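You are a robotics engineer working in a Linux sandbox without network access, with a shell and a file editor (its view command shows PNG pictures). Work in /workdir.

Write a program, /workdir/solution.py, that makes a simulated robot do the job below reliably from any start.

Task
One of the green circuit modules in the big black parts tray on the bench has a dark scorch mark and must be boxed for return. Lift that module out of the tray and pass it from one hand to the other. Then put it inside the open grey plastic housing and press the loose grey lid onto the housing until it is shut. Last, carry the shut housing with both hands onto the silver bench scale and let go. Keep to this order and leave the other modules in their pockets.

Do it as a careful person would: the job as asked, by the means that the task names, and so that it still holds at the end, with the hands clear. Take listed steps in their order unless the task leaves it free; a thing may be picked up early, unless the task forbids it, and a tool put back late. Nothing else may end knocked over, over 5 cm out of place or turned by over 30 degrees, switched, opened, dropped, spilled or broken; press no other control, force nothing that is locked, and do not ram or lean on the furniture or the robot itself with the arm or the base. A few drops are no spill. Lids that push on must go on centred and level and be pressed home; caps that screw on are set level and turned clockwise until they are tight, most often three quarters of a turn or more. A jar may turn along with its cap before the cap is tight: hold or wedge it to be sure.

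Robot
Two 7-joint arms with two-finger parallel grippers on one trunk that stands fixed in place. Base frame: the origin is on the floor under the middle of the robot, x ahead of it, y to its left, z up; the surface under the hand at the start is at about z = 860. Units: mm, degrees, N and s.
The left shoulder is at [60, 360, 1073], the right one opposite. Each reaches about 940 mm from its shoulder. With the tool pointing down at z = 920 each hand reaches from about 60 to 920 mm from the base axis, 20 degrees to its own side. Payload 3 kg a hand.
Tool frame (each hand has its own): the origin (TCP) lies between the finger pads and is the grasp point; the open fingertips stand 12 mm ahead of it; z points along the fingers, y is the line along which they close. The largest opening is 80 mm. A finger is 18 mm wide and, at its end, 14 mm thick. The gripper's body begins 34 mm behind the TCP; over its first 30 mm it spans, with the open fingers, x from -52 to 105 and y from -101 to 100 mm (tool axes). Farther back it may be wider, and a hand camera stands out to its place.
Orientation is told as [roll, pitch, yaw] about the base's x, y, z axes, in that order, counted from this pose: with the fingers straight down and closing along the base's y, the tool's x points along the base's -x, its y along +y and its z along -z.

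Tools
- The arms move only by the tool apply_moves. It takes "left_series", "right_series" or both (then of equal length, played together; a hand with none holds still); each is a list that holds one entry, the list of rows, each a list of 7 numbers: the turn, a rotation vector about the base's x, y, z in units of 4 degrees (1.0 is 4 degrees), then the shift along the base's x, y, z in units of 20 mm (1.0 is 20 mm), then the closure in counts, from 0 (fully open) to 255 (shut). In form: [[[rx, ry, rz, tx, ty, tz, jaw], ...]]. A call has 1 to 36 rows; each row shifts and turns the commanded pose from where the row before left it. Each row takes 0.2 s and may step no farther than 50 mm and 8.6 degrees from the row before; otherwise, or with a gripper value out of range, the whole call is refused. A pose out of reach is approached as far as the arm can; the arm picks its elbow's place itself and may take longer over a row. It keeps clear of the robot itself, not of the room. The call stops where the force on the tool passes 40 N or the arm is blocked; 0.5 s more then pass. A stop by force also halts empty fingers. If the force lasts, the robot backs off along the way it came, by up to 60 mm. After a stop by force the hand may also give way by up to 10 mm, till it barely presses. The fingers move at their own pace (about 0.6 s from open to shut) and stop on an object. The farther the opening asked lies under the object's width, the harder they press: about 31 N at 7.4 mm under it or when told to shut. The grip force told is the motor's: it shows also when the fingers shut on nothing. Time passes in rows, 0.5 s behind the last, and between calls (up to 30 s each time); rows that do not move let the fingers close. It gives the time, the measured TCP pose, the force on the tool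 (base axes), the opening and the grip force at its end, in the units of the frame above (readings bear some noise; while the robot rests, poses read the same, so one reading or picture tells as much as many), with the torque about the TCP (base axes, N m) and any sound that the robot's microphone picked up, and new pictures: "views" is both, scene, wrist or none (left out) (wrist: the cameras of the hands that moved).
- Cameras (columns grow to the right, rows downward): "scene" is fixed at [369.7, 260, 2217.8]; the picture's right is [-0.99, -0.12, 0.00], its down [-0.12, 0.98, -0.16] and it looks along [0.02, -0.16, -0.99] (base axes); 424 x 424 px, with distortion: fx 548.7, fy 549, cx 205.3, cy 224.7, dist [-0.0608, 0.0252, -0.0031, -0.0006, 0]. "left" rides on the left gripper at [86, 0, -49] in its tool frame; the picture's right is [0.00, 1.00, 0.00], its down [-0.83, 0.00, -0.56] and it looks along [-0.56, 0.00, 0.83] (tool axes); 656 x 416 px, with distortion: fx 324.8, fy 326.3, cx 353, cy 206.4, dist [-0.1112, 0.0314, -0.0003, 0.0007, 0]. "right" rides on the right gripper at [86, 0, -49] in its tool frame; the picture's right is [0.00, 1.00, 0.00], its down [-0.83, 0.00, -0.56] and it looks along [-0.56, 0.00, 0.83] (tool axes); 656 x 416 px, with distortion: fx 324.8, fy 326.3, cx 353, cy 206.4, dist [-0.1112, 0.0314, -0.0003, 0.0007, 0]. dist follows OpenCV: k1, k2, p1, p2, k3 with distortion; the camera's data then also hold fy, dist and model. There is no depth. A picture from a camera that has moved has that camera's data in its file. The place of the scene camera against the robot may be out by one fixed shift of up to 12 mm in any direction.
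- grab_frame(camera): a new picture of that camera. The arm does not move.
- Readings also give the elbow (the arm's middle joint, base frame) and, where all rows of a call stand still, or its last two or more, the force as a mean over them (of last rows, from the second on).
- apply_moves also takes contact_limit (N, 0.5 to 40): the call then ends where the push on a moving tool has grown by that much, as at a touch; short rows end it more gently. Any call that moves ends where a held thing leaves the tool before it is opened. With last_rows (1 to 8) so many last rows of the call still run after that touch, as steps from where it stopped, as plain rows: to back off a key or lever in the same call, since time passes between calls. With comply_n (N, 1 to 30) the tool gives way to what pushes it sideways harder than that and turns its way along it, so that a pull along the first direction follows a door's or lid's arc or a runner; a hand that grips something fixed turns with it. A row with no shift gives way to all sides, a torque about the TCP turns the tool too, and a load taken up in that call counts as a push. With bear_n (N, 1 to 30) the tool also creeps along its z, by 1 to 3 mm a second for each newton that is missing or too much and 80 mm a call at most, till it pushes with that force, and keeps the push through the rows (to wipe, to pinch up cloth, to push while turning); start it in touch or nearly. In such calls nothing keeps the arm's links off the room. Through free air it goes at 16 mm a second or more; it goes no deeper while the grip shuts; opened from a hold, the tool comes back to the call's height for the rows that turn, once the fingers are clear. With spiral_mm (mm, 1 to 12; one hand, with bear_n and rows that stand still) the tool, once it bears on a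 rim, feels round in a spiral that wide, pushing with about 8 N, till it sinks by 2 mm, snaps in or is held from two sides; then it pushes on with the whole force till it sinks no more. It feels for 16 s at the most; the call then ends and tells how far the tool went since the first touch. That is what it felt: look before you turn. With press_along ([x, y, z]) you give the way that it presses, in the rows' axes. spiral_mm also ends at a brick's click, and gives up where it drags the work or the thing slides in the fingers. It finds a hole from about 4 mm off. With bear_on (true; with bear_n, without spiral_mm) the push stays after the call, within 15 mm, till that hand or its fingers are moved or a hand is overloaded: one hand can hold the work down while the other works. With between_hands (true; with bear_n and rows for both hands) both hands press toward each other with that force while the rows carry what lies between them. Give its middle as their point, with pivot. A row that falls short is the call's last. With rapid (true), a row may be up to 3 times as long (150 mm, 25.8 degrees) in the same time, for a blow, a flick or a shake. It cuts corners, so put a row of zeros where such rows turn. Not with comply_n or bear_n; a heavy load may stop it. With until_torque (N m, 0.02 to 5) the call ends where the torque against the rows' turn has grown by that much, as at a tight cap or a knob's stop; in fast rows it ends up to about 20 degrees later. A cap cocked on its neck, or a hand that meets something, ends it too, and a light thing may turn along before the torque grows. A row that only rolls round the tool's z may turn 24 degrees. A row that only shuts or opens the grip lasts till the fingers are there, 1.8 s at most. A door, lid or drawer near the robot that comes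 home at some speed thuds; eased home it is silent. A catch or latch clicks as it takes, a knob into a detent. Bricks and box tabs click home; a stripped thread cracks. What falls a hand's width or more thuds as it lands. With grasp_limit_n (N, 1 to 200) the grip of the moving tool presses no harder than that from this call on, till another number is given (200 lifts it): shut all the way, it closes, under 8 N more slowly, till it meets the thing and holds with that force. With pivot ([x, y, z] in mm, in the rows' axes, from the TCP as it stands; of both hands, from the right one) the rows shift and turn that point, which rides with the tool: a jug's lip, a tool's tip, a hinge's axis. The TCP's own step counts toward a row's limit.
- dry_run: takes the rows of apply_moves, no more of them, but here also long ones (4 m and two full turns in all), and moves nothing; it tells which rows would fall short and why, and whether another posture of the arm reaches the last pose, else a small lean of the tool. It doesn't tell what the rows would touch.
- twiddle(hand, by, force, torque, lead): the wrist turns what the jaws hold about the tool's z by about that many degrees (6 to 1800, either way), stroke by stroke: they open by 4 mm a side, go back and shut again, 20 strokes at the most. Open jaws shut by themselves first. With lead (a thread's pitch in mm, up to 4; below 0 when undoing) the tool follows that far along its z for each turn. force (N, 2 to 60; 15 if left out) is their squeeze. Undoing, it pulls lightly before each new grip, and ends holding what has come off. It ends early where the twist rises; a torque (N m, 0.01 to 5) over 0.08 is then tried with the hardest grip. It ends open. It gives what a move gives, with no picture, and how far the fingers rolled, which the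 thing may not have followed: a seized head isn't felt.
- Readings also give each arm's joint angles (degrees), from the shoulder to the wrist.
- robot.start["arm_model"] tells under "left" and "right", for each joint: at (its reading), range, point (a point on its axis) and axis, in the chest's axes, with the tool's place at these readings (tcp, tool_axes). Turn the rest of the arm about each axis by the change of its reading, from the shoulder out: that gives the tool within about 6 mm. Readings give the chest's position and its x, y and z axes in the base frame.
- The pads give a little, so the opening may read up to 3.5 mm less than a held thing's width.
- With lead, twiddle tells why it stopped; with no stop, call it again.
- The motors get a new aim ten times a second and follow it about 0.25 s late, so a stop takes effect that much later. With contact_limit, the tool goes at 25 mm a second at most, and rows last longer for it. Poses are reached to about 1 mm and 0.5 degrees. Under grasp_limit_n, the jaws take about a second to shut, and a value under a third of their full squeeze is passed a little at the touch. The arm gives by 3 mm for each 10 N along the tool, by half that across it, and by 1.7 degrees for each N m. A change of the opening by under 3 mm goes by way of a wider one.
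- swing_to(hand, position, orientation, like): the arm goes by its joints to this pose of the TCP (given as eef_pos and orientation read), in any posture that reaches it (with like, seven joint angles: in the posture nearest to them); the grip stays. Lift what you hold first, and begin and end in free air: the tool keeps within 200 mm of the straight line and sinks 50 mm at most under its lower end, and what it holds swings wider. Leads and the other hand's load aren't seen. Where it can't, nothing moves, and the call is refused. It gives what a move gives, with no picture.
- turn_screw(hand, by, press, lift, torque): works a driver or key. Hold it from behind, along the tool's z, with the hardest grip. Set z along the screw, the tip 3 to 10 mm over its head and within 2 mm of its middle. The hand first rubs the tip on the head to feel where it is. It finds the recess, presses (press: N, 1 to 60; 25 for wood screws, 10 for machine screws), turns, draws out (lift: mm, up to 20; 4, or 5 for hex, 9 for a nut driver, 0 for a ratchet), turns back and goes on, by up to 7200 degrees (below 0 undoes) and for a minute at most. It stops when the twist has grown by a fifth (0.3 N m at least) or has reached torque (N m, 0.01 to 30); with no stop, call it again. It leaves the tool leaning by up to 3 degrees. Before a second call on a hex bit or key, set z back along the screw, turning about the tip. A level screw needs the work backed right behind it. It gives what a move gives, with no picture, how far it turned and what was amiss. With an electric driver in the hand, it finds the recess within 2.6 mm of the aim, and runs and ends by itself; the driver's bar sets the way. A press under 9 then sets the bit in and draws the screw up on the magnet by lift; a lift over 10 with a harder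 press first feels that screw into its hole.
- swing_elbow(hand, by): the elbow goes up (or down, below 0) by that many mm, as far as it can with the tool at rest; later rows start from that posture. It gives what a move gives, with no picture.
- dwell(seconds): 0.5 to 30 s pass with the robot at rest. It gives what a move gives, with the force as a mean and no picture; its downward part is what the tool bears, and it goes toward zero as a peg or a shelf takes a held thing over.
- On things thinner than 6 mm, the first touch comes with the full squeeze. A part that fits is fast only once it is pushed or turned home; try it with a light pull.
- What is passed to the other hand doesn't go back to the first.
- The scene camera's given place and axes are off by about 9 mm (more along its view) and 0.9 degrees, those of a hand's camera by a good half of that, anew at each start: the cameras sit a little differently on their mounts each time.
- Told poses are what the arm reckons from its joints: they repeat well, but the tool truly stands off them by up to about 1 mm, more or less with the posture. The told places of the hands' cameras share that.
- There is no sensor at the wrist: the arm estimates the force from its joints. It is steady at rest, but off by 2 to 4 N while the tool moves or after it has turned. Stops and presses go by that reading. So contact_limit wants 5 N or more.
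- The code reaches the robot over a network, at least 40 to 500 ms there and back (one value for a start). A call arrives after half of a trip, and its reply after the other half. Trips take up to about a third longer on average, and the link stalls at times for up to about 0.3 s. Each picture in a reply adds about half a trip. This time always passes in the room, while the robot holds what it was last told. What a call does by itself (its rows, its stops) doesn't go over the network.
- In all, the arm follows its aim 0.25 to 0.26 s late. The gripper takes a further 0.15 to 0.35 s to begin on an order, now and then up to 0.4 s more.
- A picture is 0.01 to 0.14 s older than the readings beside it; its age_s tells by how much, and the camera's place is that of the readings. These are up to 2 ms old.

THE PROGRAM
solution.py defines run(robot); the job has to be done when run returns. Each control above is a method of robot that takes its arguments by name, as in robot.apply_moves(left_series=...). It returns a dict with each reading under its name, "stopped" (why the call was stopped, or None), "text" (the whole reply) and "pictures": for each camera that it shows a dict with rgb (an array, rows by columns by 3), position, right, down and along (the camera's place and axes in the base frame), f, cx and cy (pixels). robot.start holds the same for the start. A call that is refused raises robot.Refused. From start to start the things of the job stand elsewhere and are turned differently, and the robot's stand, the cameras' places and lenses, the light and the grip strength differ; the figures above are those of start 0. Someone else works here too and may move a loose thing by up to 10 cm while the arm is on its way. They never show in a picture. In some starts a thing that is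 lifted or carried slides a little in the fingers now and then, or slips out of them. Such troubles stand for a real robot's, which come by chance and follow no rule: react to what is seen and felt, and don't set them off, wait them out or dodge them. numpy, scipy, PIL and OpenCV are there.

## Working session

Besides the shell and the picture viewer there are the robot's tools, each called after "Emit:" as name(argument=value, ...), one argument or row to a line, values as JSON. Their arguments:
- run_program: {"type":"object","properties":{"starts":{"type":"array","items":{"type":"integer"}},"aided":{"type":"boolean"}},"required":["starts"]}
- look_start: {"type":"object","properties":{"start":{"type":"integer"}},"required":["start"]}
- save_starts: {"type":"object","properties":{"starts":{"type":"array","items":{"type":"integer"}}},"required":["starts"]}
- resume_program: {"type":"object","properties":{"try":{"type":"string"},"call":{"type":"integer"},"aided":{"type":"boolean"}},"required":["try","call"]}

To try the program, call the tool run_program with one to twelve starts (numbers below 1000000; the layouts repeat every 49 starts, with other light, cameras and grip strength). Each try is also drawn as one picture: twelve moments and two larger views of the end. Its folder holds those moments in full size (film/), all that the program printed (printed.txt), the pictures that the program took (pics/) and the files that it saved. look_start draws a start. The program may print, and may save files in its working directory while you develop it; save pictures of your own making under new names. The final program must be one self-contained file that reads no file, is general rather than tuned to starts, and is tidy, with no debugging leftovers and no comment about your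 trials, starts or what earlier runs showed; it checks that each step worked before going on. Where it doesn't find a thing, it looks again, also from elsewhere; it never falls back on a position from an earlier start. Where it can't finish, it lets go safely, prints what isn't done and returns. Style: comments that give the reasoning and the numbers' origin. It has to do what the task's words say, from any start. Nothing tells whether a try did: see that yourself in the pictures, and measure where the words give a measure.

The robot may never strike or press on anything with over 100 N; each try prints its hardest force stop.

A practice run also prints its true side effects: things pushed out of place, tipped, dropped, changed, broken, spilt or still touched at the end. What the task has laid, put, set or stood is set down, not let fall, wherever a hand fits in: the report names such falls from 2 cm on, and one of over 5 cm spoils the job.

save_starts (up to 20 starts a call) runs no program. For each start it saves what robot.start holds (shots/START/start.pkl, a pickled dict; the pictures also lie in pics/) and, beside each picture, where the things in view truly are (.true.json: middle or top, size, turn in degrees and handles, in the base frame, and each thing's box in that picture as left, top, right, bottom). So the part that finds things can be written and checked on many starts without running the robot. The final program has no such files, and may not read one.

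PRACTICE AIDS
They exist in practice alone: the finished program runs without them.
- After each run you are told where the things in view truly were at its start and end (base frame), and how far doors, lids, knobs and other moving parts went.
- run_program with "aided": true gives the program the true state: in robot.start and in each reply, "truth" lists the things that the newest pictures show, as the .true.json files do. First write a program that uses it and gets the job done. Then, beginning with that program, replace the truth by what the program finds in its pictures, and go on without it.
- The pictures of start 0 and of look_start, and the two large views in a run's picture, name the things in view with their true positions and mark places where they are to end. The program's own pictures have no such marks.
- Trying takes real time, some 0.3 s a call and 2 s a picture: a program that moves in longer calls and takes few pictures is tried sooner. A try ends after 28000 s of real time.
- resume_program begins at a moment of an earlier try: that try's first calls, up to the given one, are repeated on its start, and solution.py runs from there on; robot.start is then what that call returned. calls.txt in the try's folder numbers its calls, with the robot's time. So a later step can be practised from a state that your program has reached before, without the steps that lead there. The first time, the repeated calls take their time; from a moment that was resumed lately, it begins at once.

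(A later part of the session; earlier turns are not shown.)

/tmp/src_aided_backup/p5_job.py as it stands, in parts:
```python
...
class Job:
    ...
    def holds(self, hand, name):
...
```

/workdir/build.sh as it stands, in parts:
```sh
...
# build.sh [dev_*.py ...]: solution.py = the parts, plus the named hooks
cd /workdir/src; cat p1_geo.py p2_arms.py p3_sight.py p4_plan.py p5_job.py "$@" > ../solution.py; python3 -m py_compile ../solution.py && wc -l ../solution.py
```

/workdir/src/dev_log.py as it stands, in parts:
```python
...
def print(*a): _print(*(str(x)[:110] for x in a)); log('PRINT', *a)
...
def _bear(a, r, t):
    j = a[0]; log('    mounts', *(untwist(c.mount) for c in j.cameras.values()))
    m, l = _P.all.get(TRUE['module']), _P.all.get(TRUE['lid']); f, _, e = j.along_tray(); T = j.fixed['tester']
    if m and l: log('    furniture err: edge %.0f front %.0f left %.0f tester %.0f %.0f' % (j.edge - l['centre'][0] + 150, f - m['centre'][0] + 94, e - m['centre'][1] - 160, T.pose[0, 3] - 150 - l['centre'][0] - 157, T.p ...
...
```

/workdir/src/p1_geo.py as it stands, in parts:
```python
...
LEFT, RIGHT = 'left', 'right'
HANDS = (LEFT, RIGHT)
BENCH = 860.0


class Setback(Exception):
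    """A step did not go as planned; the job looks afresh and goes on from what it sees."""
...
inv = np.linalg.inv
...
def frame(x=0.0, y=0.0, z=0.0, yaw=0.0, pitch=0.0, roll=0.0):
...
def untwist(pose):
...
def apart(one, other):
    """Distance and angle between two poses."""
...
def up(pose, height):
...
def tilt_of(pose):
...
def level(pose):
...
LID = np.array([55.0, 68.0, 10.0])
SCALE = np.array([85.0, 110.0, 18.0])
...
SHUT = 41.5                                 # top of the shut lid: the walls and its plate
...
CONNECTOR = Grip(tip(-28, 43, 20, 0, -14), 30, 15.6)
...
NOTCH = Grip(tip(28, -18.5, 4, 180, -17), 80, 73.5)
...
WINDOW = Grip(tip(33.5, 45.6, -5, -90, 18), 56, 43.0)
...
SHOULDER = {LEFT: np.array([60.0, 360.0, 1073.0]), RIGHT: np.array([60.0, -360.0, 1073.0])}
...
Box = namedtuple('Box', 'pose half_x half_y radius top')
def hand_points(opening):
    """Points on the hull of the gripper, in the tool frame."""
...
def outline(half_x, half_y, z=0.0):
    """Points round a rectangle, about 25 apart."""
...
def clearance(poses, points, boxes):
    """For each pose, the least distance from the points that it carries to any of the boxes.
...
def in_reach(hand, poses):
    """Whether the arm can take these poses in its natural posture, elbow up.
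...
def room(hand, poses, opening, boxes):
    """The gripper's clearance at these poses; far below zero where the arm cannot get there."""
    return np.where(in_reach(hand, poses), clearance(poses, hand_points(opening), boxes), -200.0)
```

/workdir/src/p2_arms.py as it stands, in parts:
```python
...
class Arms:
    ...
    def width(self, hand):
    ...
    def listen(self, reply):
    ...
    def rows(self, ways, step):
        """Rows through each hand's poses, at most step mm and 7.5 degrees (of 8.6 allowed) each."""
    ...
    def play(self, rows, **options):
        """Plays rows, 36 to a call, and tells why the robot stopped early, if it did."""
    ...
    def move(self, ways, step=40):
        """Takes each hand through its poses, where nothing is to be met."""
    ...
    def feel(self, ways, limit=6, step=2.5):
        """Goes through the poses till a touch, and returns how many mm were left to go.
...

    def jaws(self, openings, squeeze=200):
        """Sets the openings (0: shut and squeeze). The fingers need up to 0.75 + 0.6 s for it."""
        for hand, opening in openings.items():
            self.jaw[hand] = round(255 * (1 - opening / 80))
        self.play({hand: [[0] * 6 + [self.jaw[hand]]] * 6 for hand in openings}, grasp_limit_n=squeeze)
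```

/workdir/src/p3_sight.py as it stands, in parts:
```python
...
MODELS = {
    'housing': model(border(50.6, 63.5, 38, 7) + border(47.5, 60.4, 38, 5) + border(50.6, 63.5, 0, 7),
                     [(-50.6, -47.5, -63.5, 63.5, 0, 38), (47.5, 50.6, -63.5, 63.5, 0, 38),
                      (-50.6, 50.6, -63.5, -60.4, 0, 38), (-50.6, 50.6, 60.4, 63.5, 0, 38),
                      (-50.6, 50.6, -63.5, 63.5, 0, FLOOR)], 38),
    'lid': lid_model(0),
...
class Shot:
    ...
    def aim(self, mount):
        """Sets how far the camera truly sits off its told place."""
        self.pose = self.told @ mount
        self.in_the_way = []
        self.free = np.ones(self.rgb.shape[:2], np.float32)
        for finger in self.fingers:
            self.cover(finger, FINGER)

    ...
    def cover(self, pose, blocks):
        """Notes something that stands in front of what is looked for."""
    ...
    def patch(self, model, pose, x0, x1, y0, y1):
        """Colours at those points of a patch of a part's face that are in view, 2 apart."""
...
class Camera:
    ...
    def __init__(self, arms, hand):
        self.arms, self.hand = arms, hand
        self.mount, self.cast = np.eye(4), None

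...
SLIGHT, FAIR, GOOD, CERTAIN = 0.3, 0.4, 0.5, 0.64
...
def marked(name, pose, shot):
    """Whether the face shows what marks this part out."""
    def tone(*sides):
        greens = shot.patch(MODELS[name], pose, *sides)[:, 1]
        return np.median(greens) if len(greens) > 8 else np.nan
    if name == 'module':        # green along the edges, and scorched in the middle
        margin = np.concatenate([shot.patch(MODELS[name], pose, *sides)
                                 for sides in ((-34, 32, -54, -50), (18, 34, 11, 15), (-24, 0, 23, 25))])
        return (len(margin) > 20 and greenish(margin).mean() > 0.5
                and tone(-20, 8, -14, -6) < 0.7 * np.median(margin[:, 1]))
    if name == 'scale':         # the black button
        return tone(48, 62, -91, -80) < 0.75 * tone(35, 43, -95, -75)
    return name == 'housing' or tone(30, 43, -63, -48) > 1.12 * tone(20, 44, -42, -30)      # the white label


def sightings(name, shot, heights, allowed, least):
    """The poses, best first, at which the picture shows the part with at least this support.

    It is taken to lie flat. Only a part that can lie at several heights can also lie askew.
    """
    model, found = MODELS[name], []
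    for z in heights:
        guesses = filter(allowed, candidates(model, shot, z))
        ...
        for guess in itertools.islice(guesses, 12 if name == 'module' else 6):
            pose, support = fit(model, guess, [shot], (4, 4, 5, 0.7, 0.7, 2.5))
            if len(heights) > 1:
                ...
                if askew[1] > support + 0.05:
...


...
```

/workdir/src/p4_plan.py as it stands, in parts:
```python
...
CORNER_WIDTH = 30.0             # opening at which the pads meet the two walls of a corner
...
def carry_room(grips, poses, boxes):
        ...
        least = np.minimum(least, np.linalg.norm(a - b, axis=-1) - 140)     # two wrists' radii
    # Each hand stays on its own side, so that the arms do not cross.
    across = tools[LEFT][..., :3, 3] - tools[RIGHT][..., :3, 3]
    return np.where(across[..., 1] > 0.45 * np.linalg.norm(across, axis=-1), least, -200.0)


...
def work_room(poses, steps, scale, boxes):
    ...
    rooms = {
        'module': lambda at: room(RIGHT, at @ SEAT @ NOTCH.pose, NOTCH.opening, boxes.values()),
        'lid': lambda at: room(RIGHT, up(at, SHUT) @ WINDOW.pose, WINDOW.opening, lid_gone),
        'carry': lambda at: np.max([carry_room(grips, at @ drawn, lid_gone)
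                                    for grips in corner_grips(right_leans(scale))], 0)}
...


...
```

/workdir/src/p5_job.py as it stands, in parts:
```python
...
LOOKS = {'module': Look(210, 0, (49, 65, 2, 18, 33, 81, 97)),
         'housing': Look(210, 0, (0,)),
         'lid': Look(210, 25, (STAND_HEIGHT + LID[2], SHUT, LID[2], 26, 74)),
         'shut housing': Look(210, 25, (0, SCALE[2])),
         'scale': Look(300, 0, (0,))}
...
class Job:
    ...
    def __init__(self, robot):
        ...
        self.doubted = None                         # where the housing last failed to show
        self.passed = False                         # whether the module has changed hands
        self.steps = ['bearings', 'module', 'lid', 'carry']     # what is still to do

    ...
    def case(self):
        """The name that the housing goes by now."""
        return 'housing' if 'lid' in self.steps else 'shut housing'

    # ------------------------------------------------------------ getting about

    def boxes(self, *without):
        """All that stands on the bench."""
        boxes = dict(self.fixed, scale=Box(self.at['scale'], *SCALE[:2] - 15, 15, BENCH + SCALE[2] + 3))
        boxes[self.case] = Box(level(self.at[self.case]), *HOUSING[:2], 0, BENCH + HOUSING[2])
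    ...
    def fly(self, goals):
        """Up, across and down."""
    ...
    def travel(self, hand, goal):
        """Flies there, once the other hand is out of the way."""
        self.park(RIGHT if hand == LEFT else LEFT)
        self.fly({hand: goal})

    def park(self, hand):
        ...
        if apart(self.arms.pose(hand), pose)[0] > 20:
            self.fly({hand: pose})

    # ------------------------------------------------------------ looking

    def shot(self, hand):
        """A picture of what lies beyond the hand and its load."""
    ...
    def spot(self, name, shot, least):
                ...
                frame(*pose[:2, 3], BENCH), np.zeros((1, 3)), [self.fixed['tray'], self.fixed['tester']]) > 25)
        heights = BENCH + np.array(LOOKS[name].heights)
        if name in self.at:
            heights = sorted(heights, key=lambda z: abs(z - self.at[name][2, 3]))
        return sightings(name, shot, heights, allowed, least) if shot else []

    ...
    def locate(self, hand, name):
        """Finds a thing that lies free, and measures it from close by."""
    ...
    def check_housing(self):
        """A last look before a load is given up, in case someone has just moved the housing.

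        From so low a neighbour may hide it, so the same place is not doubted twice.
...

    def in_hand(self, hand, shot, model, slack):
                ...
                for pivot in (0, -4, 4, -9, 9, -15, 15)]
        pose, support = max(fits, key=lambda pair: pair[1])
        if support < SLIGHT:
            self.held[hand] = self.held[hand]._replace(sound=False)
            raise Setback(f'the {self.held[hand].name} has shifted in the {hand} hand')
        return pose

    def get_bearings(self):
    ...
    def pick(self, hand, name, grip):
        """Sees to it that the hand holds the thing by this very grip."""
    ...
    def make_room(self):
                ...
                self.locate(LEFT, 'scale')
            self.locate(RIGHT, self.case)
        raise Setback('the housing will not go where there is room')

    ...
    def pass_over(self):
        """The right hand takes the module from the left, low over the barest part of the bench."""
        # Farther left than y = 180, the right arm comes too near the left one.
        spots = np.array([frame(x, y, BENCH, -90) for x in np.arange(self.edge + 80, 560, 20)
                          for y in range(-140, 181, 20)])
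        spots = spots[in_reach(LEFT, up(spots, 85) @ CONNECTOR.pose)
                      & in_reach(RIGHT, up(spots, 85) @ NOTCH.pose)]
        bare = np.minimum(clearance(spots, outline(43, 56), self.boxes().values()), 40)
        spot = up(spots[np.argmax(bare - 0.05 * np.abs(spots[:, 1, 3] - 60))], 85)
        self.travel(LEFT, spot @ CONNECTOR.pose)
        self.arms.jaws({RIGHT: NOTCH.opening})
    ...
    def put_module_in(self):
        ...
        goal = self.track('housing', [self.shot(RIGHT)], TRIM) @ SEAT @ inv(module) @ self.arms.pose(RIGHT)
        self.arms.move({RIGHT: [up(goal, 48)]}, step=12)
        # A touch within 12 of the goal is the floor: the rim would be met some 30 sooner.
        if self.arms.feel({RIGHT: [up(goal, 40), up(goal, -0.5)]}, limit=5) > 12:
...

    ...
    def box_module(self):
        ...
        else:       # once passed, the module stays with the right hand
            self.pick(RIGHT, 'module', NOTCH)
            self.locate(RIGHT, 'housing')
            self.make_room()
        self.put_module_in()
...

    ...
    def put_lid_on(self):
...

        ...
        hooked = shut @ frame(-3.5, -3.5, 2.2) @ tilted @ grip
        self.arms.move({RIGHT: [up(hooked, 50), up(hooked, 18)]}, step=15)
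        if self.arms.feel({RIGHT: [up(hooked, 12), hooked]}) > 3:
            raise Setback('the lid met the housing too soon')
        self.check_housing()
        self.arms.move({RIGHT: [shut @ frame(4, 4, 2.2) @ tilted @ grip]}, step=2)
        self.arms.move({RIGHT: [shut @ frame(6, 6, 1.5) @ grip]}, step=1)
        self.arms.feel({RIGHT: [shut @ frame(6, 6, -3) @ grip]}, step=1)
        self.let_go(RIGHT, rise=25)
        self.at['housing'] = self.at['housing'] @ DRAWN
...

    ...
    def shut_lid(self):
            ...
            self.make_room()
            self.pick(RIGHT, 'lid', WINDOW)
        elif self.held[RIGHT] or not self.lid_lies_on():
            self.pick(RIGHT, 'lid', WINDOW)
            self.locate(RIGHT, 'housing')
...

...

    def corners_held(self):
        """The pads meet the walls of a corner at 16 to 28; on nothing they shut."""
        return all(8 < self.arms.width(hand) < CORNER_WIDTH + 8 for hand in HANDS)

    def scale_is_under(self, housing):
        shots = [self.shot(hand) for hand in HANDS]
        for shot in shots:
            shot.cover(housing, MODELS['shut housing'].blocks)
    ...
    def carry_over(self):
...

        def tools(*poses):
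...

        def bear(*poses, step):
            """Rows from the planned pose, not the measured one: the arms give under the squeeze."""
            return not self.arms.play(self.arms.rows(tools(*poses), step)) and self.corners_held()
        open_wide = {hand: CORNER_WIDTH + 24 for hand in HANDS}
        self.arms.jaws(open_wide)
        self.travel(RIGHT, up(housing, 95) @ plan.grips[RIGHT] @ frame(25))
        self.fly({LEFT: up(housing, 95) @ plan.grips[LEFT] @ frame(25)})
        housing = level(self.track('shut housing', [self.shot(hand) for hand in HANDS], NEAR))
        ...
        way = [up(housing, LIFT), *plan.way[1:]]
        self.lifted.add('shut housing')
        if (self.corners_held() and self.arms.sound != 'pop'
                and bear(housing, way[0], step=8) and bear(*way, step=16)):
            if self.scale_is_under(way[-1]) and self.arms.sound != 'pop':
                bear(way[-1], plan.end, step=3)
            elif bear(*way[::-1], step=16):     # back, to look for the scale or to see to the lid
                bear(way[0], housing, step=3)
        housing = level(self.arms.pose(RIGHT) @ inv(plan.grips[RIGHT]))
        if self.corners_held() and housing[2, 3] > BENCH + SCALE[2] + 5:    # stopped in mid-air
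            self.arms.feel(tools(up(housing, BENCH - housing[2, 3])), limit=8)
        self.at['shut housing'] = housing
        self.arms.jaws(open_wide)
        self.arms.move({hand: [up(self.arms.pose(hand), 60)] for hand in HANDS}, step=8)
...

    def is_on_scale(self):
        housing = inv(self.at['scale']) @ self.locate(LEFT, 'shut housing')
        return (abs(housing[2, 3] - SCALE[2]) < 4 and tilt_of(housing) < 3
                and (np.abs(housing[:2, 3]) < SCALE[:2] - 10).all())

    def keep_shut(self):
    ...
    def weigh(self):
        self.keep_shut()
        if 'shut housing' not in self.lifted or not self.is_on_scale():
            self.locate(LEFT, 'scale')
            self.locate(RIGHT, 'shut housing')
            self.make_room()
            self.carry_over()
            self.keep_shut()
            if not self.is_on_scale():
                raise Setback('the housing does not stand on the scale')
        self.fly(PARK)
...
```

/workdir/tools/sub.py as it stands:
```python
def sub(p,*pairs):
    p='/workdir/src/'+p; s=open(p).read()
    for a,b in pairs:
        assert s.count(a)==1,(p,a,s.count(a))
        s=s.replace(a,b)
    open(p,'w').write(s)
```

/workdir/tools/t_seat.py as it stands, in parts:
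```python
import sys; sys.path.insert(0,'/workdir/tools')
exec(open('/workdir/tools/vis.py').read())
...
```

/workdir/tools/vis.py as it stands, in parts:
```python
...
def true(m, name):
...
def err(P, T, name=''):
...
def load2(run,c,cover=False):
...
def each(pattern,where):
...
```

```bash
cd /workdir && cp -r src src_014 && cat > /tmp/e1.py <<'EOF'
import sys; sys.path.insert(0,'/workdir/tools')
from sub import sub
sub('p1_geo.py',
("""HANDS = (LEFT, RIGHT)
""","""HANDS = (LEFT, RIGHT)
OTHER = {LEFT: RIGHT, RIGHT: LEFT}
"""),
('''    """The gripper's clearance at these poses; far below zero where the arm cannot get there."""
    return np.where(in_reach(hand, poses), clearance(poses, hand_points(opening), boxes), -200.0)''',
'''    """The gripper's clearance at these poses; far below zero where the arm cannot get there."""
    # The robot holds a hand off the other shoulder and the upper arm that rises from it.
    boxes = [*boxes, Box(frame(*SHOULDER[OTHER[hand]]), 0, 0, 150, 2000)]
    return np.where(in_reach(hand, poses), clearance(poses, hand_points(opening), boxes), -200.0)'''))
sub('p2_arms.py',
('''    def jaws(self, openings''','''    def unwind(self, hand):
        """The arm picks its own elbow, and over many moves its upper arm can wind up to a stop.

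        This swings it back to a posture with the elbow on top and that joint in mid-range.
        """
        if abs(self.now[hand + '_joint angles'][2]) > 25:
            self.now = self.listen(self.robot.swing_to(
                hand=hand, position=list(self.now[hand + '_eef_pos']),
                orientation=list(self.now[hand + '_orientation']), like=[-23, -28, 0, 141, 0, 68, -23]))

    def jaws(self, openings'''))
sub('p3_sight.py',
('''        """Sets how far the camera truly sits off its told place."""
        self.pose = self.told @ mount
''','''        """Sets how far the camera truly sits off its told place, if that is known yet."""
        self.pose, self.doubt = (self.told, 5.0) if mount is None else (self.told @ mount, 1.5)
'''),
("self.mount, self.cast = np.eye(4), None","self.mount = self.cast = None"),
("(4, 4, 5, 0.7, 0.7, 2.5))","(4, 4, shot.doubt, 0.7, 0.7, 2.5))"),
('''    return name == 'housing' or tone(30, 43, -63, -48) > 1.12 * tone(20, 44, -42, -30)      # the white label
''','''    if name == 'housing':
        return True
    # The lid has a white label, and is plain where the open housing would show the module.
    face = shot.patch(MODELS[name], pose, -46, 46, -40, 24)[:, 1]
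    return (len(face) > 200 and np.ptp(np.percentile(face, (5, 95))) < 0.9 * np.median(face)
            and tone(30, 43, -63, -48) > 1.25 * tone(20, 44, -42, -30))
'''))
sub('p4_plan.py',
('''    # Each hand stays on its own side, so that the arms do not cross.
    across = tools[LEFT][..., :3, 3] - tools[RIGHT][..., :3, 3]
    return np.where(across[..., 1] > 0.45 * np.linalg.norm(across, axis=-1), least, -200.0)
''','''    # The left hand stays on the left, or the arms would cross. The work lies on that side, so the
    # right arm can reach round in front of the left hand less well than the other way about.
    across = tools[LEFT][..., :2, 3] - tools[RIGHT][..., :2, 3]
    bearing = np.degrees(np.arctan2(across[..., 1], across[..., 0]))
    return np.where((bearing > 27) & (bearing < 135), least, -200.0)
'''),
('''        'lid': lambda at: room(RIGHT, up(at, SHUT) @ WINDOW.pose, WINDOW.opening, lid_gone),
''','''        'lid': lambda at: np.minimum(room(RIGHT, up(at, SHUT) @ WINDOW.pose, WINDOW.opening, lid_gone),
                                     clearance(at, outline(*LID[:2] + 2), lid_gone)),
'''))
sub('p5_job.py',
('''        return 'housing' if 'lid' in self.steps else 'shut housing'
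''','''        return 'housing' if 'lid' in self.steps else 'shut housing'

    @property
    def eye(self):
        """The hand to look at the housing with: the right, which works at it, unless it is loaded."""
        return LEFT if self.held[RIGHT] else RIGHT
'''),
("self.park(RIGHT if hand == LEFT else LEFT)","self.park(OTHER[hand])"),
('''            self.fly({hand: pose})

    # ------------------------------------------------------------ looking''','''            self.fly({hand: pose})
        if not self.held[hand]:
            self.arms.unwind(hand)

    # ------------------------------------------------------------ looking'''),
('''        """A last look before a load is given up, in case someone has just moved the housing.
''','''        """A last look before the module is given up, in case someone has just moved the housing.
'''),
('''        pose, support = max(fits, key=lambda pair: pair[1])
        if support < SLIGHT:
            self.held[hand] = self.held[hand]._replace(sound=False)
            raise Setback(f'the {self.held[hand].name} has shifted in the {hand} hand')
        return pose
''','''        # A large pivot is rare, so it has to earn its place: 0.01 more support for each degree.
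        pose, support = max(fits, key=lambda pair: pair[1] - 0.01 * apart(pair[0] @ grip.pose, tool)[1])
        if support < SLIGHT:
            self.distrust(hand)
        return pose

    def distrust(self, hand):
        """Calls for the load to be laid down and gripped afresh."""
        self.held[hand] = self.held[hand]._replace(sound=False)
        raise Setback(f'the {self.held[hand].name} has shifted in the {hand} hand')

    def check_room(self, goal):
        """A load that sits askew in the right hand calls for a pose that the plan has not cleared."""
        grip = self.held[RIGHT].grip
        if room(RIGHT, goal, grip.opening, self.boxes('housing').values()) < 0:
            self.distrust(RIGHT)
'''),
('''            self.locate(RIGHT, self.case)
        raise Setback('the housing will not''','''            self.locate(self.eye, self.case)
        raise Setback('the housing will not'''),
('''        # Farther left than y = 180, the right arm comes too near the left one.
        spots = np.array([frame(x, y, BENCH, -90) for x in np.arange(self.edge + 80, 560, 20)
                          for y in range(-140, 181, 20)])
        spots = spots[in_reach(LEFT, up(spots, 85) @ CONNECTOR.pose)
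                      & in_reach(RIGHT, up(spots, 85) @ NOTCH.pose)]
        bare = np.minimum(clearance(spots, outline(43, 56), self.boxes().values()), 40)
        spot = up(spots[np.argmax(bare - 0.05 * np.abs(spots[:, 1, 3] - 60))], 85)
''','''        # Farther left than y = 120, the right arm comes too near the left one.
        spots = np.array([frame(x, y, BENCH + 85, -90) for x in np.arange(self.edge + 80, 560, 20)
                          for y in range(-140, 121, 20)])
        boxes, board = self.boxes().values(), outline(43, 56)
        free = np.min([clearance(spots, board, boxes), room(LEFT, spots @ CONNECTOR.pose, CONNECTOR.opening, boxes),
                       room(RIGHT, spots @ NOTCH.pose, NOTCH.opening, boxes)], 0)
        bare = np.minimum(clearance(up(spots, -85), board, boxes), 40)
        spot = spots[np.argmax(10 * np.minimum(free, 20) + bare - 0.05 * np.abs(spots[:, 1, 3] - 20))]
'''),
('''        self.arms.move({RIGHT: [up(goal, 48)]}, step=12)
''','''        self.check_room(goal)
        self.arms.move({RIGHT: [up(goal, 48)]}, step=12)
'''),
('''            self.pick(RIGHT, 'module', NOTCH)
            self.locate(RIGHT, 'housing')
''','''            self.pick(RIGHT, 'module', NOTCH)
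            self.locate(LEFT, 'housing')
'''),
('''        self.arms.move({RIGHT: [up(hooked, 50), up(hooked, 18)]}, step=15)
''','''        self.check_room(shut @ grip)
        self.arms.move({RIGHT: [up(hooked, 85), up(hooked, 18)]}, step=15)
'''),
('''            raise Setback('the lid met the housing too soon')
        self.check_housing()
''','''            raise Setback('the lid met the housing too soon')
'''),
('''        self.arms.feel({RIGHT: [shut @ frame(6, 6, -3) @ grip]}, step=1)
''','''        if self.arms.feel({RIGHT: [shut @ frame(6, 6, -9) @ grip]}, step=1) < 2:
            raise Setback('there is no housing under the lid')
'''),
('''            self.pick(RIGHT, 'lid', WINDOW)
            self.locate(RIGHT, 'housing')
''','''            self.pick(RIGHT, 'lid', WINDOW)
            self.locate(LEFT, 'housing')
'''),
('''        self.arms.jaws(open_wide)
        self.travel(RIGHT, up(housing, 95)''','''        self.arms.jaws(open_wide)
        self.park(RIGHT)        # the two arms will be close, so both set out from a good posture
        self.travel(RIGHT, up(housing, 95)'''))
EOF
python3 /tmp/e1.py && ./build.sh dev_log.py && grep -h -A0 "put_lid_on.feel" runs/014_start*/log.txt | grep STOP | cut -c1-110 | head -20; cat tools/vis.py
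```

```text
1551 ../solution.py
114 t255 shut_lid.put_lid_on.feel 5 r [490, -18, 908] F[0, 0, 0] w43.0 J[149, -28, -114, 134, -61, 28, -131] S
122 t306 shut_lid.put_lid_on.feel 5 r [545, -79, 909] F[1, 1, 1] w43.1 J[24, 22, 8, 111, -11, 63, -16] STOP st
105 t224 shut_lid.put_lid_on.feel 6 r [408, -44, 908] F[-2, 0, 0] w42.9 J[40, 7, 6, 135, -20, 50, -40] STOP st
127 t291 shut_lid.put_lid_on.feel 5 r [386, -16, 909] F[0, -1, 0] w43.1 J[53, 1, -8, 150, -34, 18, -115] STOP 
106 t228 shut_lid.put_lid_on.feel 5 r [433, -64, 909] F[0, -1, 0] w42.9 J[49, 1, -11, 148, -36, 23, -99] STOP 
164 t400 shut_lid.put_lid_on.feel 6 r [395, 59, 909] F[0, -2, 3] w42.8 J[152, -48, -99, 134, -81, 51, -102] ST
91 t221 shut_lid.put_lid_on.feel 4 r [361, -34, 908] F[-1, 0, 1] w42.9 J[30, 3, 22, 140, -21, 49, -39] STOP st
107 t227 shut_lid.put_lid_on.feel 4 r [491, 61, 909] F[1, 0, 1] w43.0 J[99, 37, -55, 112, 16, 50, -86] STOP st
105 t265 shut_lid.put_lid_on.feel 7 r [439, 59, 912] F[0, 1, 3] w42.8 J[44, 24, 5, 108, -4, 66, -2] STOP stopp
151 t367 shut_lid.put_lid_on.feel 6 r [439, 59, 911] F[1, 0, 2] w42.8 J[22, 26, 29, 108, -15, 67, 4] STOP stop
197 t481 shut_lid.put_lid_on.feel 8 r [436, 62, 911] F[0, 1, 2] w42.6 J[23, 26, 28, 108, -14, 66, 6] STOP stop
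252 t600 shut_lid.put_lid_on.feel 8 r [436, 62, 910] F[-2, -1, -1] w42.6 J[8, 36, 47, 103, -26, 76, 14] STOP s
297 t702 shut_lid.put_lid_on.feel 11 r [435, 62, 909] F[0, 1, 1] w42.8 J[-80, -41, 120, 107, 33, 73, -26] STOP
344 t822 shut_lid.put_lid_on.feel 8 r [432, 67, 910] F[-1, 0, 3] w42.6 J[-78, -43, 118, 106, 36, 75, -27] STOP
389 t922 shut_lid.put_lid_on.feel 5 r [432, 65, 910] F[-1, -2, 2] w42.8 J[-94, -30, 139, 108, 19, 68, -17] STO
438 t1050 shut_lid.put_lid_on.feel 5 r [430, 69, 909] F[1, 1, 2] w42.8 J[-90, -33, 135, 107, 22, 70, -17] STOP
102 t240 shut_lid.put_lid_on.feel 5 r [324, 71, 909] F[0, -1, 1] w42.8 J[54, 15, 5, 122, -4, 61, -5] STOP stop
125 t259 shut_lid.put_lid_on.feel 6 r [263, 193, 910] F[1, 0, 2] w42.6 J[76, 27, -8, 103, 5, 67, -5] STOP stop
145 t342 shut_lid.put_lid_on.feel 6 r [478, -71, 910] F[-1, 0, 2] w42.9 J[20, 5, 13, 144, -36, 18, -117] STOP 
import pickle, glob, os, sys, time, cv2, numpy as np
for _p in ('p1_geo','p2_arms','p3_sight'): exec(open(f'/workdir/src/{_p}.py').read())
np.set_printoptions(precision=1, suppress=True, linewidth=200)
TRUE = {'module': 'scorched control module', 'housing': 'module housing', 'shut housing': 'module housing', 'lid': 'housing lid', 'scale': 'bench scale'}
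DZ = {'module': -15, 'housing': -19, 'shut housing': -19, 'lid': 5, 'scale': -9}
RUNS = sorted(os.path.basename(d) for d in glob.glob('/workdir/runs/012_*')) + ['011_start0']
def meta(run):
    return [(os.path.basename(f)[:-4], pickle.load(open(f,'rb'))) for f in sorted(glob.glob(f'/workdir/runs/{run}/c[0-9]*.pkl'))]
def tool_of(m, h=None):
    h = h or m['hand']; r,p,y = m['now'][h+'_orientation']; return frame(*m['now'][h+'_eef_pos'], y,p,r) @ DOWN
def load(run, c, m=None, mount=None, wb=True):
    m = m or pickle.load(open(f'/workdir/runs/{run}/{c}.pkl','rb'))
    if mount is None:
        f=f'/workdir/runs/{run}/mount.pkl'
        mount = pickle.load(open(f,'rb'))[m['hand']] if os.path.exists(f) else np.eye(4)
    pic = dict(m['cam'], rgb=cv2.imread(f'/workdir/runs/{run}/{c}.png')[:,:,::-1])
    s = Shot(pic, tool_of(m), m['now'][m['hand']+'_gripper_width'], mount); s.rgb/=(tint(run,m['hand']) if wb else 1); s.m = m; s.tag=f'{run[4:]}/{c}'
    return s
def true(m, name):
    for t in m['truth'] or []:
        if t['name'] == TRUE[name]: return frame(*t['centre'], t['yaw']) @ frame(z=DZ[name]), t['tilt']
    return None, None
def err(P, T, name=''):
    if name=='housing' and abs(wrap(yaw_of(P)-yaw_of(T)))>90: T = T @ frame(yaw=180)
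    return untwist(inv(T) @ P)
def draw(s, items, sc=2, text='', crop=None):
    im = cv2.resize(np.clip(s.rgb[:,:,::-1],0,255).astype(np.uint8), None, fx=sc, fy=sc, interpolation=cv2.INTER_CUBIC)
    cs,_ = cv2.findContours((s.free<0.5).astype(np.uint8), cv2.RETR_LIST, cv2.CHAIN_APPROX_NONE)
    cv2.drawContours(im, [(c*sc).astype(np.int32) for c in cs], -1, (255,128,0), 1)
    for M,P,col in items:
        uv = s.project(carry(P, M.points)); k = s.sees(M.points,P,M.blocks)
        for u,v in uv[k]:
            cv2.circle(im, (int(((u+.5)*sc-.5)*16), int(((v+.5)*sc-.5)*16)), 12, col, -1, cv2.LINE_AA, 4)
    if crop:
        M,P,_=items[0]; c=(np.median(s.project(carry(P,M.points)),0)*sc).astype(int); w,h=crop
        x=int(np.clip(c[0]-w//2,0,im.shape[1]-w)); y=int(np.clip(c[1]-h//2,0,im.shape[0]-h)); im=im[y:y+h,x:x+w].copy()
    cv2.putText(im, s.tag+' '+text, (5,15), 0, 0.5, (0,0,255), 1)
    return im
def sheet(ims, n, out):
    while len(ims)%n: ims.append(np.zeros_like(ims[0]))
    cv2.imwrite('/workdir/view/'+out, np.vstack([np.hstack(ims[i:i+n]) for i in range(0,len(ims),n)]))
def rect(s, P, z, half, res=0.25, grid=10):
    u=np.arange(-half[0],half[0],res); v=np.arange(half[1],-half[1],-res)
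    X=np.stack(np.broadcast_arrays(u[None,:],v[:,None],z),-1).astype(float)
    return cv2.remap(s.rgb, s.project(carry(P,X)).astype(np.float32), None, cv2.INTER_CUBIC)[:,:,::-1]
def grid_on(im, half, res=0.25, grid=10):
    im=np.clip(im,0,255).astype(np.uint8).copy(); o=im.copy()
    for g in range(-(half[0]//grid)*grid,half[0],grid):
        i=int(round((g+half[0])/res)); cv2.line(o,(i,0),(i,im.shape[0]),(0,255,255),1); cv2.putText(im,str(g),(i,10),0,0.35,(0,0,255))
    for g in range(-(half[1]//grid)*grid,half[1],grid):
        i=int(round((half[1]-g)/res)); cv2.line(o,(0,i),(im.shape[1],i),(0,255,255),1); cv2.putText(im,str(g),(0,i),0,0.35,(0,0,255))
    return cv2.addWeighted(im,.8,o,.2,0)

_T={}
def tint(run,hand):
    if (run,hand) not in _T:
        c,m=[(c,m) for c,m in meta(run) if m['hand']==hand][0]; b=bench_colour(load(run,c,m,np.eye(4),False)); _T[run,hand]=b/b[1]
    return _T[run,hand]

Shot.shows=lambda s,px: cv2.remap(s.free, px.astype(np.float32), None, cv2.INTER_LINEAR) > 0.99
def load2(run,c,cover=False):
    m=pickle.load(open(f'/workdir/runs/{run}/{c}.pkl','rb')); s=load(run,c,m,m['mount'],False)
    if m['cast'] is not None: s.rgb*=m['cast'][1]/m['cast']
    s.tool=tool_of(m); s.hold=m['held'][m['hand']]
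    if cover and s.hold: s.cover(s.tool@inv(s.hold[1]),MODELS[s.hold[0]].blocks)
    return s
def each(pattern,where):
    for run in sorted(os.path.basename(d) for d in glob.glob('/workdir/runs/'+pattern)):
        for c,m in meta(run):
            if m['where'].endswith(where): yield run,c,m
```

```bash
cd /workdir && cat > /tmp/t1.py <<'EOF'
import sys; sys.path.insert(0,'/workdir/tools')
from vis import *
for run,c,m in each('014_*','is_on_scale.locate.look_at'):
    s=load2(run,c); H,_=true(m,'shut housing'); S=m['at']['scale']
    if H is None: continue
    s.cover(H,MODELS['shut housing'].blocks)
    P,q=fit(MODELS['scale'],S,[s],(3,3,1.5,1,1,2))
    qs=[fit(MODELS['scale'],frame(*d)@S,[s],(3,3,1.5,1,1,2))[1] for d in ((30,0),(0,30),(-40,30),(20,-50))]
    print(run,c,'%.2f'%q,err(P,true(m,'scale')[0]),np.round(qs,2)*100,(inv(S)@H)[:2,3])
EOF
OMP_NUM_THREADS=1 python3 /tmp/t1.py
```

```text
014_start0 c147 0.85 [-1.9 -0.1  0.1  0.4 -0.2  0.1] [2. 1. 1. 8.] [-23.3 -80.7]
014_start1 c157 0.65 [ 0.1 -0.6  1.2  0.3 -0.3  0.4] [6. 7. 2. 3.] [ 0.7 -1.6]
014_start18 c140 0.70 [-0.2  0.4  0.9  0.2  0.3 -0.1] [8. 5. 3. 9.] [-1.9  4.2]
014_start20 c175 0.64 [-0.2  0.1  1.2  0.1 -0.3  0. ] [18.  9.  5. 15.] [ 0.7 -0.6]
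014_start21 c141 0.78 [-1.1 -1.9  0.3 -0.3 -0.2 -0.5] [15. 12.  7.  7.] [  8.6 -15.3]
014_start24 c199 0.80 [-1.9 -0.2  1.2 -0.5  0.5 -0.2] [4. 4. 6. 1.] [-0.7  3.5]
014_start28 c126 0.64 [ 0.3  0.4  0.2  0.4 -0.9 -0.5] [44.  9.  6. 11.] [ 5.  -0.6]
014_start36 c143 0.75 [-0.8  0.2  1.4  0.1 -0.1  0.1] [29.  7.  5. 11.] [-19.7  29.2]
014_start4 c473 0.74 [-0.7 -0.9  1.6  0.5 -0.4  0.2] [4. 9. 3. 2.] [-1.3  0.3]
014_start40 c137 0.58 [ 0.3  0.7  0.8  0.7 -0.1 -0.9] [31. 21.  8.  4.] [36.7 77.3]
014_start5 c180 0.63 [-1.7  0.5  1.6 -0.2  0.3 -0.3] [15.  9.  3.  4.] [-0.1  1.8]
```

```bash
cd /workdir && cat > /tmp/e2.py <<'EOF'
import sys; sys.path.insert(0,'/workdir/tools')
from sub import sub
sub('p2_arms.py',
('''    def unwind(self, hand):
        """The arm picks its own elbow, and over many moves its upper arm can wind up to a stop.

        This swings it back to a posture with the elbow on top and that joint in mid-range.
        """
        if abs(self.now[hand + '_joint angles'][2]) > 25:
''','''    def wound(self, hand):
        """The arm picks its own elbow, and over many moves its third joint can wind up to a stop."""
        return abs(self.now[hand + '_joint angles'][2])

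    def unwind(self, hand):
        """Swings a parked arm back to the posture with the elbow on top and that joint at zero."""
        if self.wound(hand) > 25:
'''))
sub('p5_job.py',
('''        self.park(OTHER[hand])
''','''        self.park(OTHER[hand])
        if self.arms.wound(hand) > 70 and not self.held[hand]:
            self.park(hand)
'''),
('''        self.passed = False  ''','''        self.aim = frame(z=SCALE[2])                # where on the scale the housing is to stand
        self.passed = False  '''),
('''        heights = BENCH + np.array(LOOKS[name].heights)
''','''        if not shot:
            return []
        if name == 'scale' and 'shut housing' in self.at:
            shot.cover(self.at['shut housing'], MODELS['shut housing'].blocks)
        heights = BENCH + np.array(LOOKS[name].heights)
'''),
("sightings(name, shot, heights, allowed, least) if shot else []","sightings(name, shot, heights, allowed, least)"),
('''    def corners_held(self):
        """The pads meet the walls of a corner at 16 to 28; on nothing they shut."""
        return all(8 < self.arms.width(hand) < CORNER_WIDTH + 8 for hand in HANDS)

    def scale_is_under(self, housing):
        shots = [self.shot(hand) for hand in HANDS]
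''','''    def corners_held(self):
        """For each hand, whether it holds. The pads meet a corner at 16 to 28; on nothing they shut."""
        return [8 < self.arms.width(hand) < CORNER_WIDTH + 8 for hand in HANDS]

    def scale_is_under(self, housing, hands):
        shots = [self.shot(hand) for hand in hands]
'''),
('''            return not self.arms.play(self.arms.rows(tools(*poses), step)) and self.corners_held()
''','''            return not self.arms.play(self.arms.rows(tools(*poses), step)) and all(self.corners_held())

        def here():
            return level(self.arms.pose(RIGHT) @ inv(plan.grips[RIGHT]))
        self.aim = inv(self.at['scale']) @ plan.end
'''),
('''        self.lifted.add('shut housing')
        if (self.corners_held() and self.arms.sound != 'pop'
                and bear(housing, way[0], step=8) and bear(*way, step=16)):
            if self.scale_is_under(way[-1]) and self.arms.sound != 'pop':
                bear(way[-1], plan.end, step=3)
            elif bear(*way[::-1], step=16):     # back, to look for the scale or to see to the lid
                bear(way[0], housing, step=3)
        housing = level(self.arms.pose(RIGHT) @ inv(plan.grips[RIGHT]))
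        if self.corners_held() and housing[2, 3] > BENCH + SCALE[2] + 5:    # stopped in mid-air
            self.arms.feel(tools(up(housing, BENCH - housing[2, 3])), limit=8)
        self.at['shut housing'] = housing
''','''        if all(self.corners_held()) and self.arms.sound != 'pop' and bear(housing, way[0], step=8):
            if bear(*way, step=16) and self.scale_is_under(way[-1], HANDS) and self.arms.sound != 'pop':
                bear(way[-1], plan.end, step=3)
            elif all(self.corners_held()):      # back, to look for the scale or to see to the lid
                reached = np.argmin([apart(here(), pose)[0] for pose in way])
                if bear(here(), *way[reached::-1], step=16):
                    bear(way[0], housing, step=3)
        if any(self.corners_held()) and here()[2, 3] > BENCH + SCALE[2] + 5:    # stopped in mid-air
            self.arms.feel({hand: [up(self.arms.pose(hand), BENCH - here()[2, 3])] for hand in HANDS}, limit=8)
        self.at['shut housing'] = here()
'''),
('''        housing = inv(self.at['scale']) @ self.locate(LEFT, 'shut housing')
        return (abs(housing[2, 3] - SCALE[2]) < 4 and tilt_of(housing) < 3
                and (np.abs(housing[:2, 3]) < SCALE[:2] - 10).all())
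''','''        """Whether the housing stands flat on the plate, where it was meant to. Both are seen anew."""
        housing = self.locate(LEFT, 'shut housing')
        if housing[2, 3] < BENCH + SCALE[2] / 2 or not self.scale_is_under(housing, [LEFT]):
            self.locate(LEFT, 'scale')
        off = inv(self.at['scale'] @ self.aim) @ housing
        return np.hypot(*off[:2, 3]) < 14 and abs(off[2, 3]) < 4 and tilt_of(off) < 3
'''),
('''        if 'shut housing' not in self.lifted or not self.is_on_scale():
            self.locate(LEFT, 'scale')
            self.locate(RIGHT, 'shut housing')
''','''        if not self.is_on_scale():
'''))
sub('dev_log.py',("*(untwist(c.mount) for c in j.cameras.values())","*(untwist(c.mount) for c in j.cameras.values() if c.mount is not None)"))
EOF
python3 /tmp/e2.py && ./build.sh dev_log.py; (OMP_NUM_THREADS=1 python3 tools/plansim.py 1 v > /tmp/ps1.txt & OMP_NUM_THREADS=1 python3 tools/plansim.py 2 housing > /tmp/ps2.txt; wait); cat /tmp/ps1.txt | cut -c1-120; echo; cat /tmp/ps2.txt
```

```text
1563 ../solution.py
0: [module slide 0/-30] leans [8, 2] off [0. 0.] room 14 t2
1: leans [0, 16] off [ 0. -0.] room 30 t1
2: leans [0, 2] off [0. 0.] room 19 t1
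3: leans [8, 2] off [-0.  0.] room 16 t0
4: [module slide 36/50] leans [8, 8] off [0. 0.] room 20 t2
5: [module slide 122/-0] leans [0, 16] off [0. 0.] room 16 t2
6: [module slide 0/-30] leans [8, 2] off [ 0. -0.] room 14 t2
7: leans [8, 2] off [-0.  0.] room 38 t0
8: leans [8, 2] off [0. 0.] room 34 t1
9: leans [8, 2] off [0. 0.] room 37 t0
10: [module slide 0/20] leans [0, 8] off [-0.  0.] room 13 t2
11: leans [8, 8] off [0. 0.] room 25 t1
12: leans [8, 16] off [-9.  8.] room 21 t0
13: leans [8, 2] off [0. 0.] room 14 t0
14: [module slide 24/-0] leans [8, 2] off [0. 0.] room 21 t1
15: leans [8, 2] off [0. 0.] room 21 t0
16: leans [8, 16] off [0. 0.] room 43 t0
17: leans [8, 8] off [0. 0.] room 32 t1
18: [module slide 77/-20] leans [0, 26] off [0. 0.] room 19 t1
19: leans [8, 8] off [0. 0.] room 48 t1
20: [module slide 12/10] [carry slide 48/-20] leans [0, 2] off [ 0. -0.] room 12 t8
21: [module slide 84/-0] leans [0, 26] off [-0.  0.] room 9 t2
22: leans [8, 2] off [ 0. -0.] room 14 t0
23: leans [8, 2] off [-0.  0.] room 24 t1
24: [module slide 27/-0] leans [8, 16] off [0. 0.] room 12 t1
25: leans [8, 26] off [-10.   7.] room 24 t0
26: [module slide 27/20] leans [8, 2] off [0. 0.] room 19 t1
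27: [module slide 12/-60] leans [0, 26] off [0. 0.] room 17 t2
28: leans [0, 16] off [0. 0.] room 14 t0
29: leans [0, 16] off [-0.  0.] room 19 t0
30: leans [0, 2] off [0. 0.] room 18 t0
31: [module slide 12/0] leans [0, 16] off [0. 0.] room 17 t1
32: [module slide 36/-20] leans [8, 16] off [-0. -0.] room 18 t1
33: [module slide 27/-40] leans [8, 26] off [0. 0.] room 25 t1
34: leans [8, 8] off [0. 0.] room 21 t1
35: [module slide 12/50] leans [8, 2] off [0. 0.] room 16 t1
36: [module slide 36/20] leans [8, 26] off [-30.  20.] room 14 t0
37: [module slide 27/0] leans [8, 2] off [ 0. -0.] room 18 t1
38: [module slide 0/-20] leans [8, 2] off [0. 0.] room 18 t2
39: [module slide 48/-40] leans [8, 16] off [0. 0.] room 23 t2
40: leans [8, 26] off [37. 75.] room 26 t0
41: [module slide 0/10] leans [8, 26] off [-0.  0.] room 58 t1
42: [module slide 54/-0] leans [0, 26] off [ 0. -0.] room 16 t1
43: [module slide 12/-10] leans [8, 26] off [-0.  0.] room 22 t2
44: [module slide 12/10] leans [8, 26] off [-0. -0.] room 14 t2
45: [module slide 0/-30] leans [8, 16] off [0. 0.] room 19 t1
46: [module slide 36/30] leans [8, 8] off [0. 0.] room 21 t2
47: [module slide 0/-30] leans [8, 16] off [0. 0.] room 54 t1
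48: leans [8, 16] off [-0.  0.] room 10 t0

20: [module slide 12/10] (housing moved 62) [carry slide 0/-20] leans [0, 2] off [ 0. -0.] room 9 t9
```

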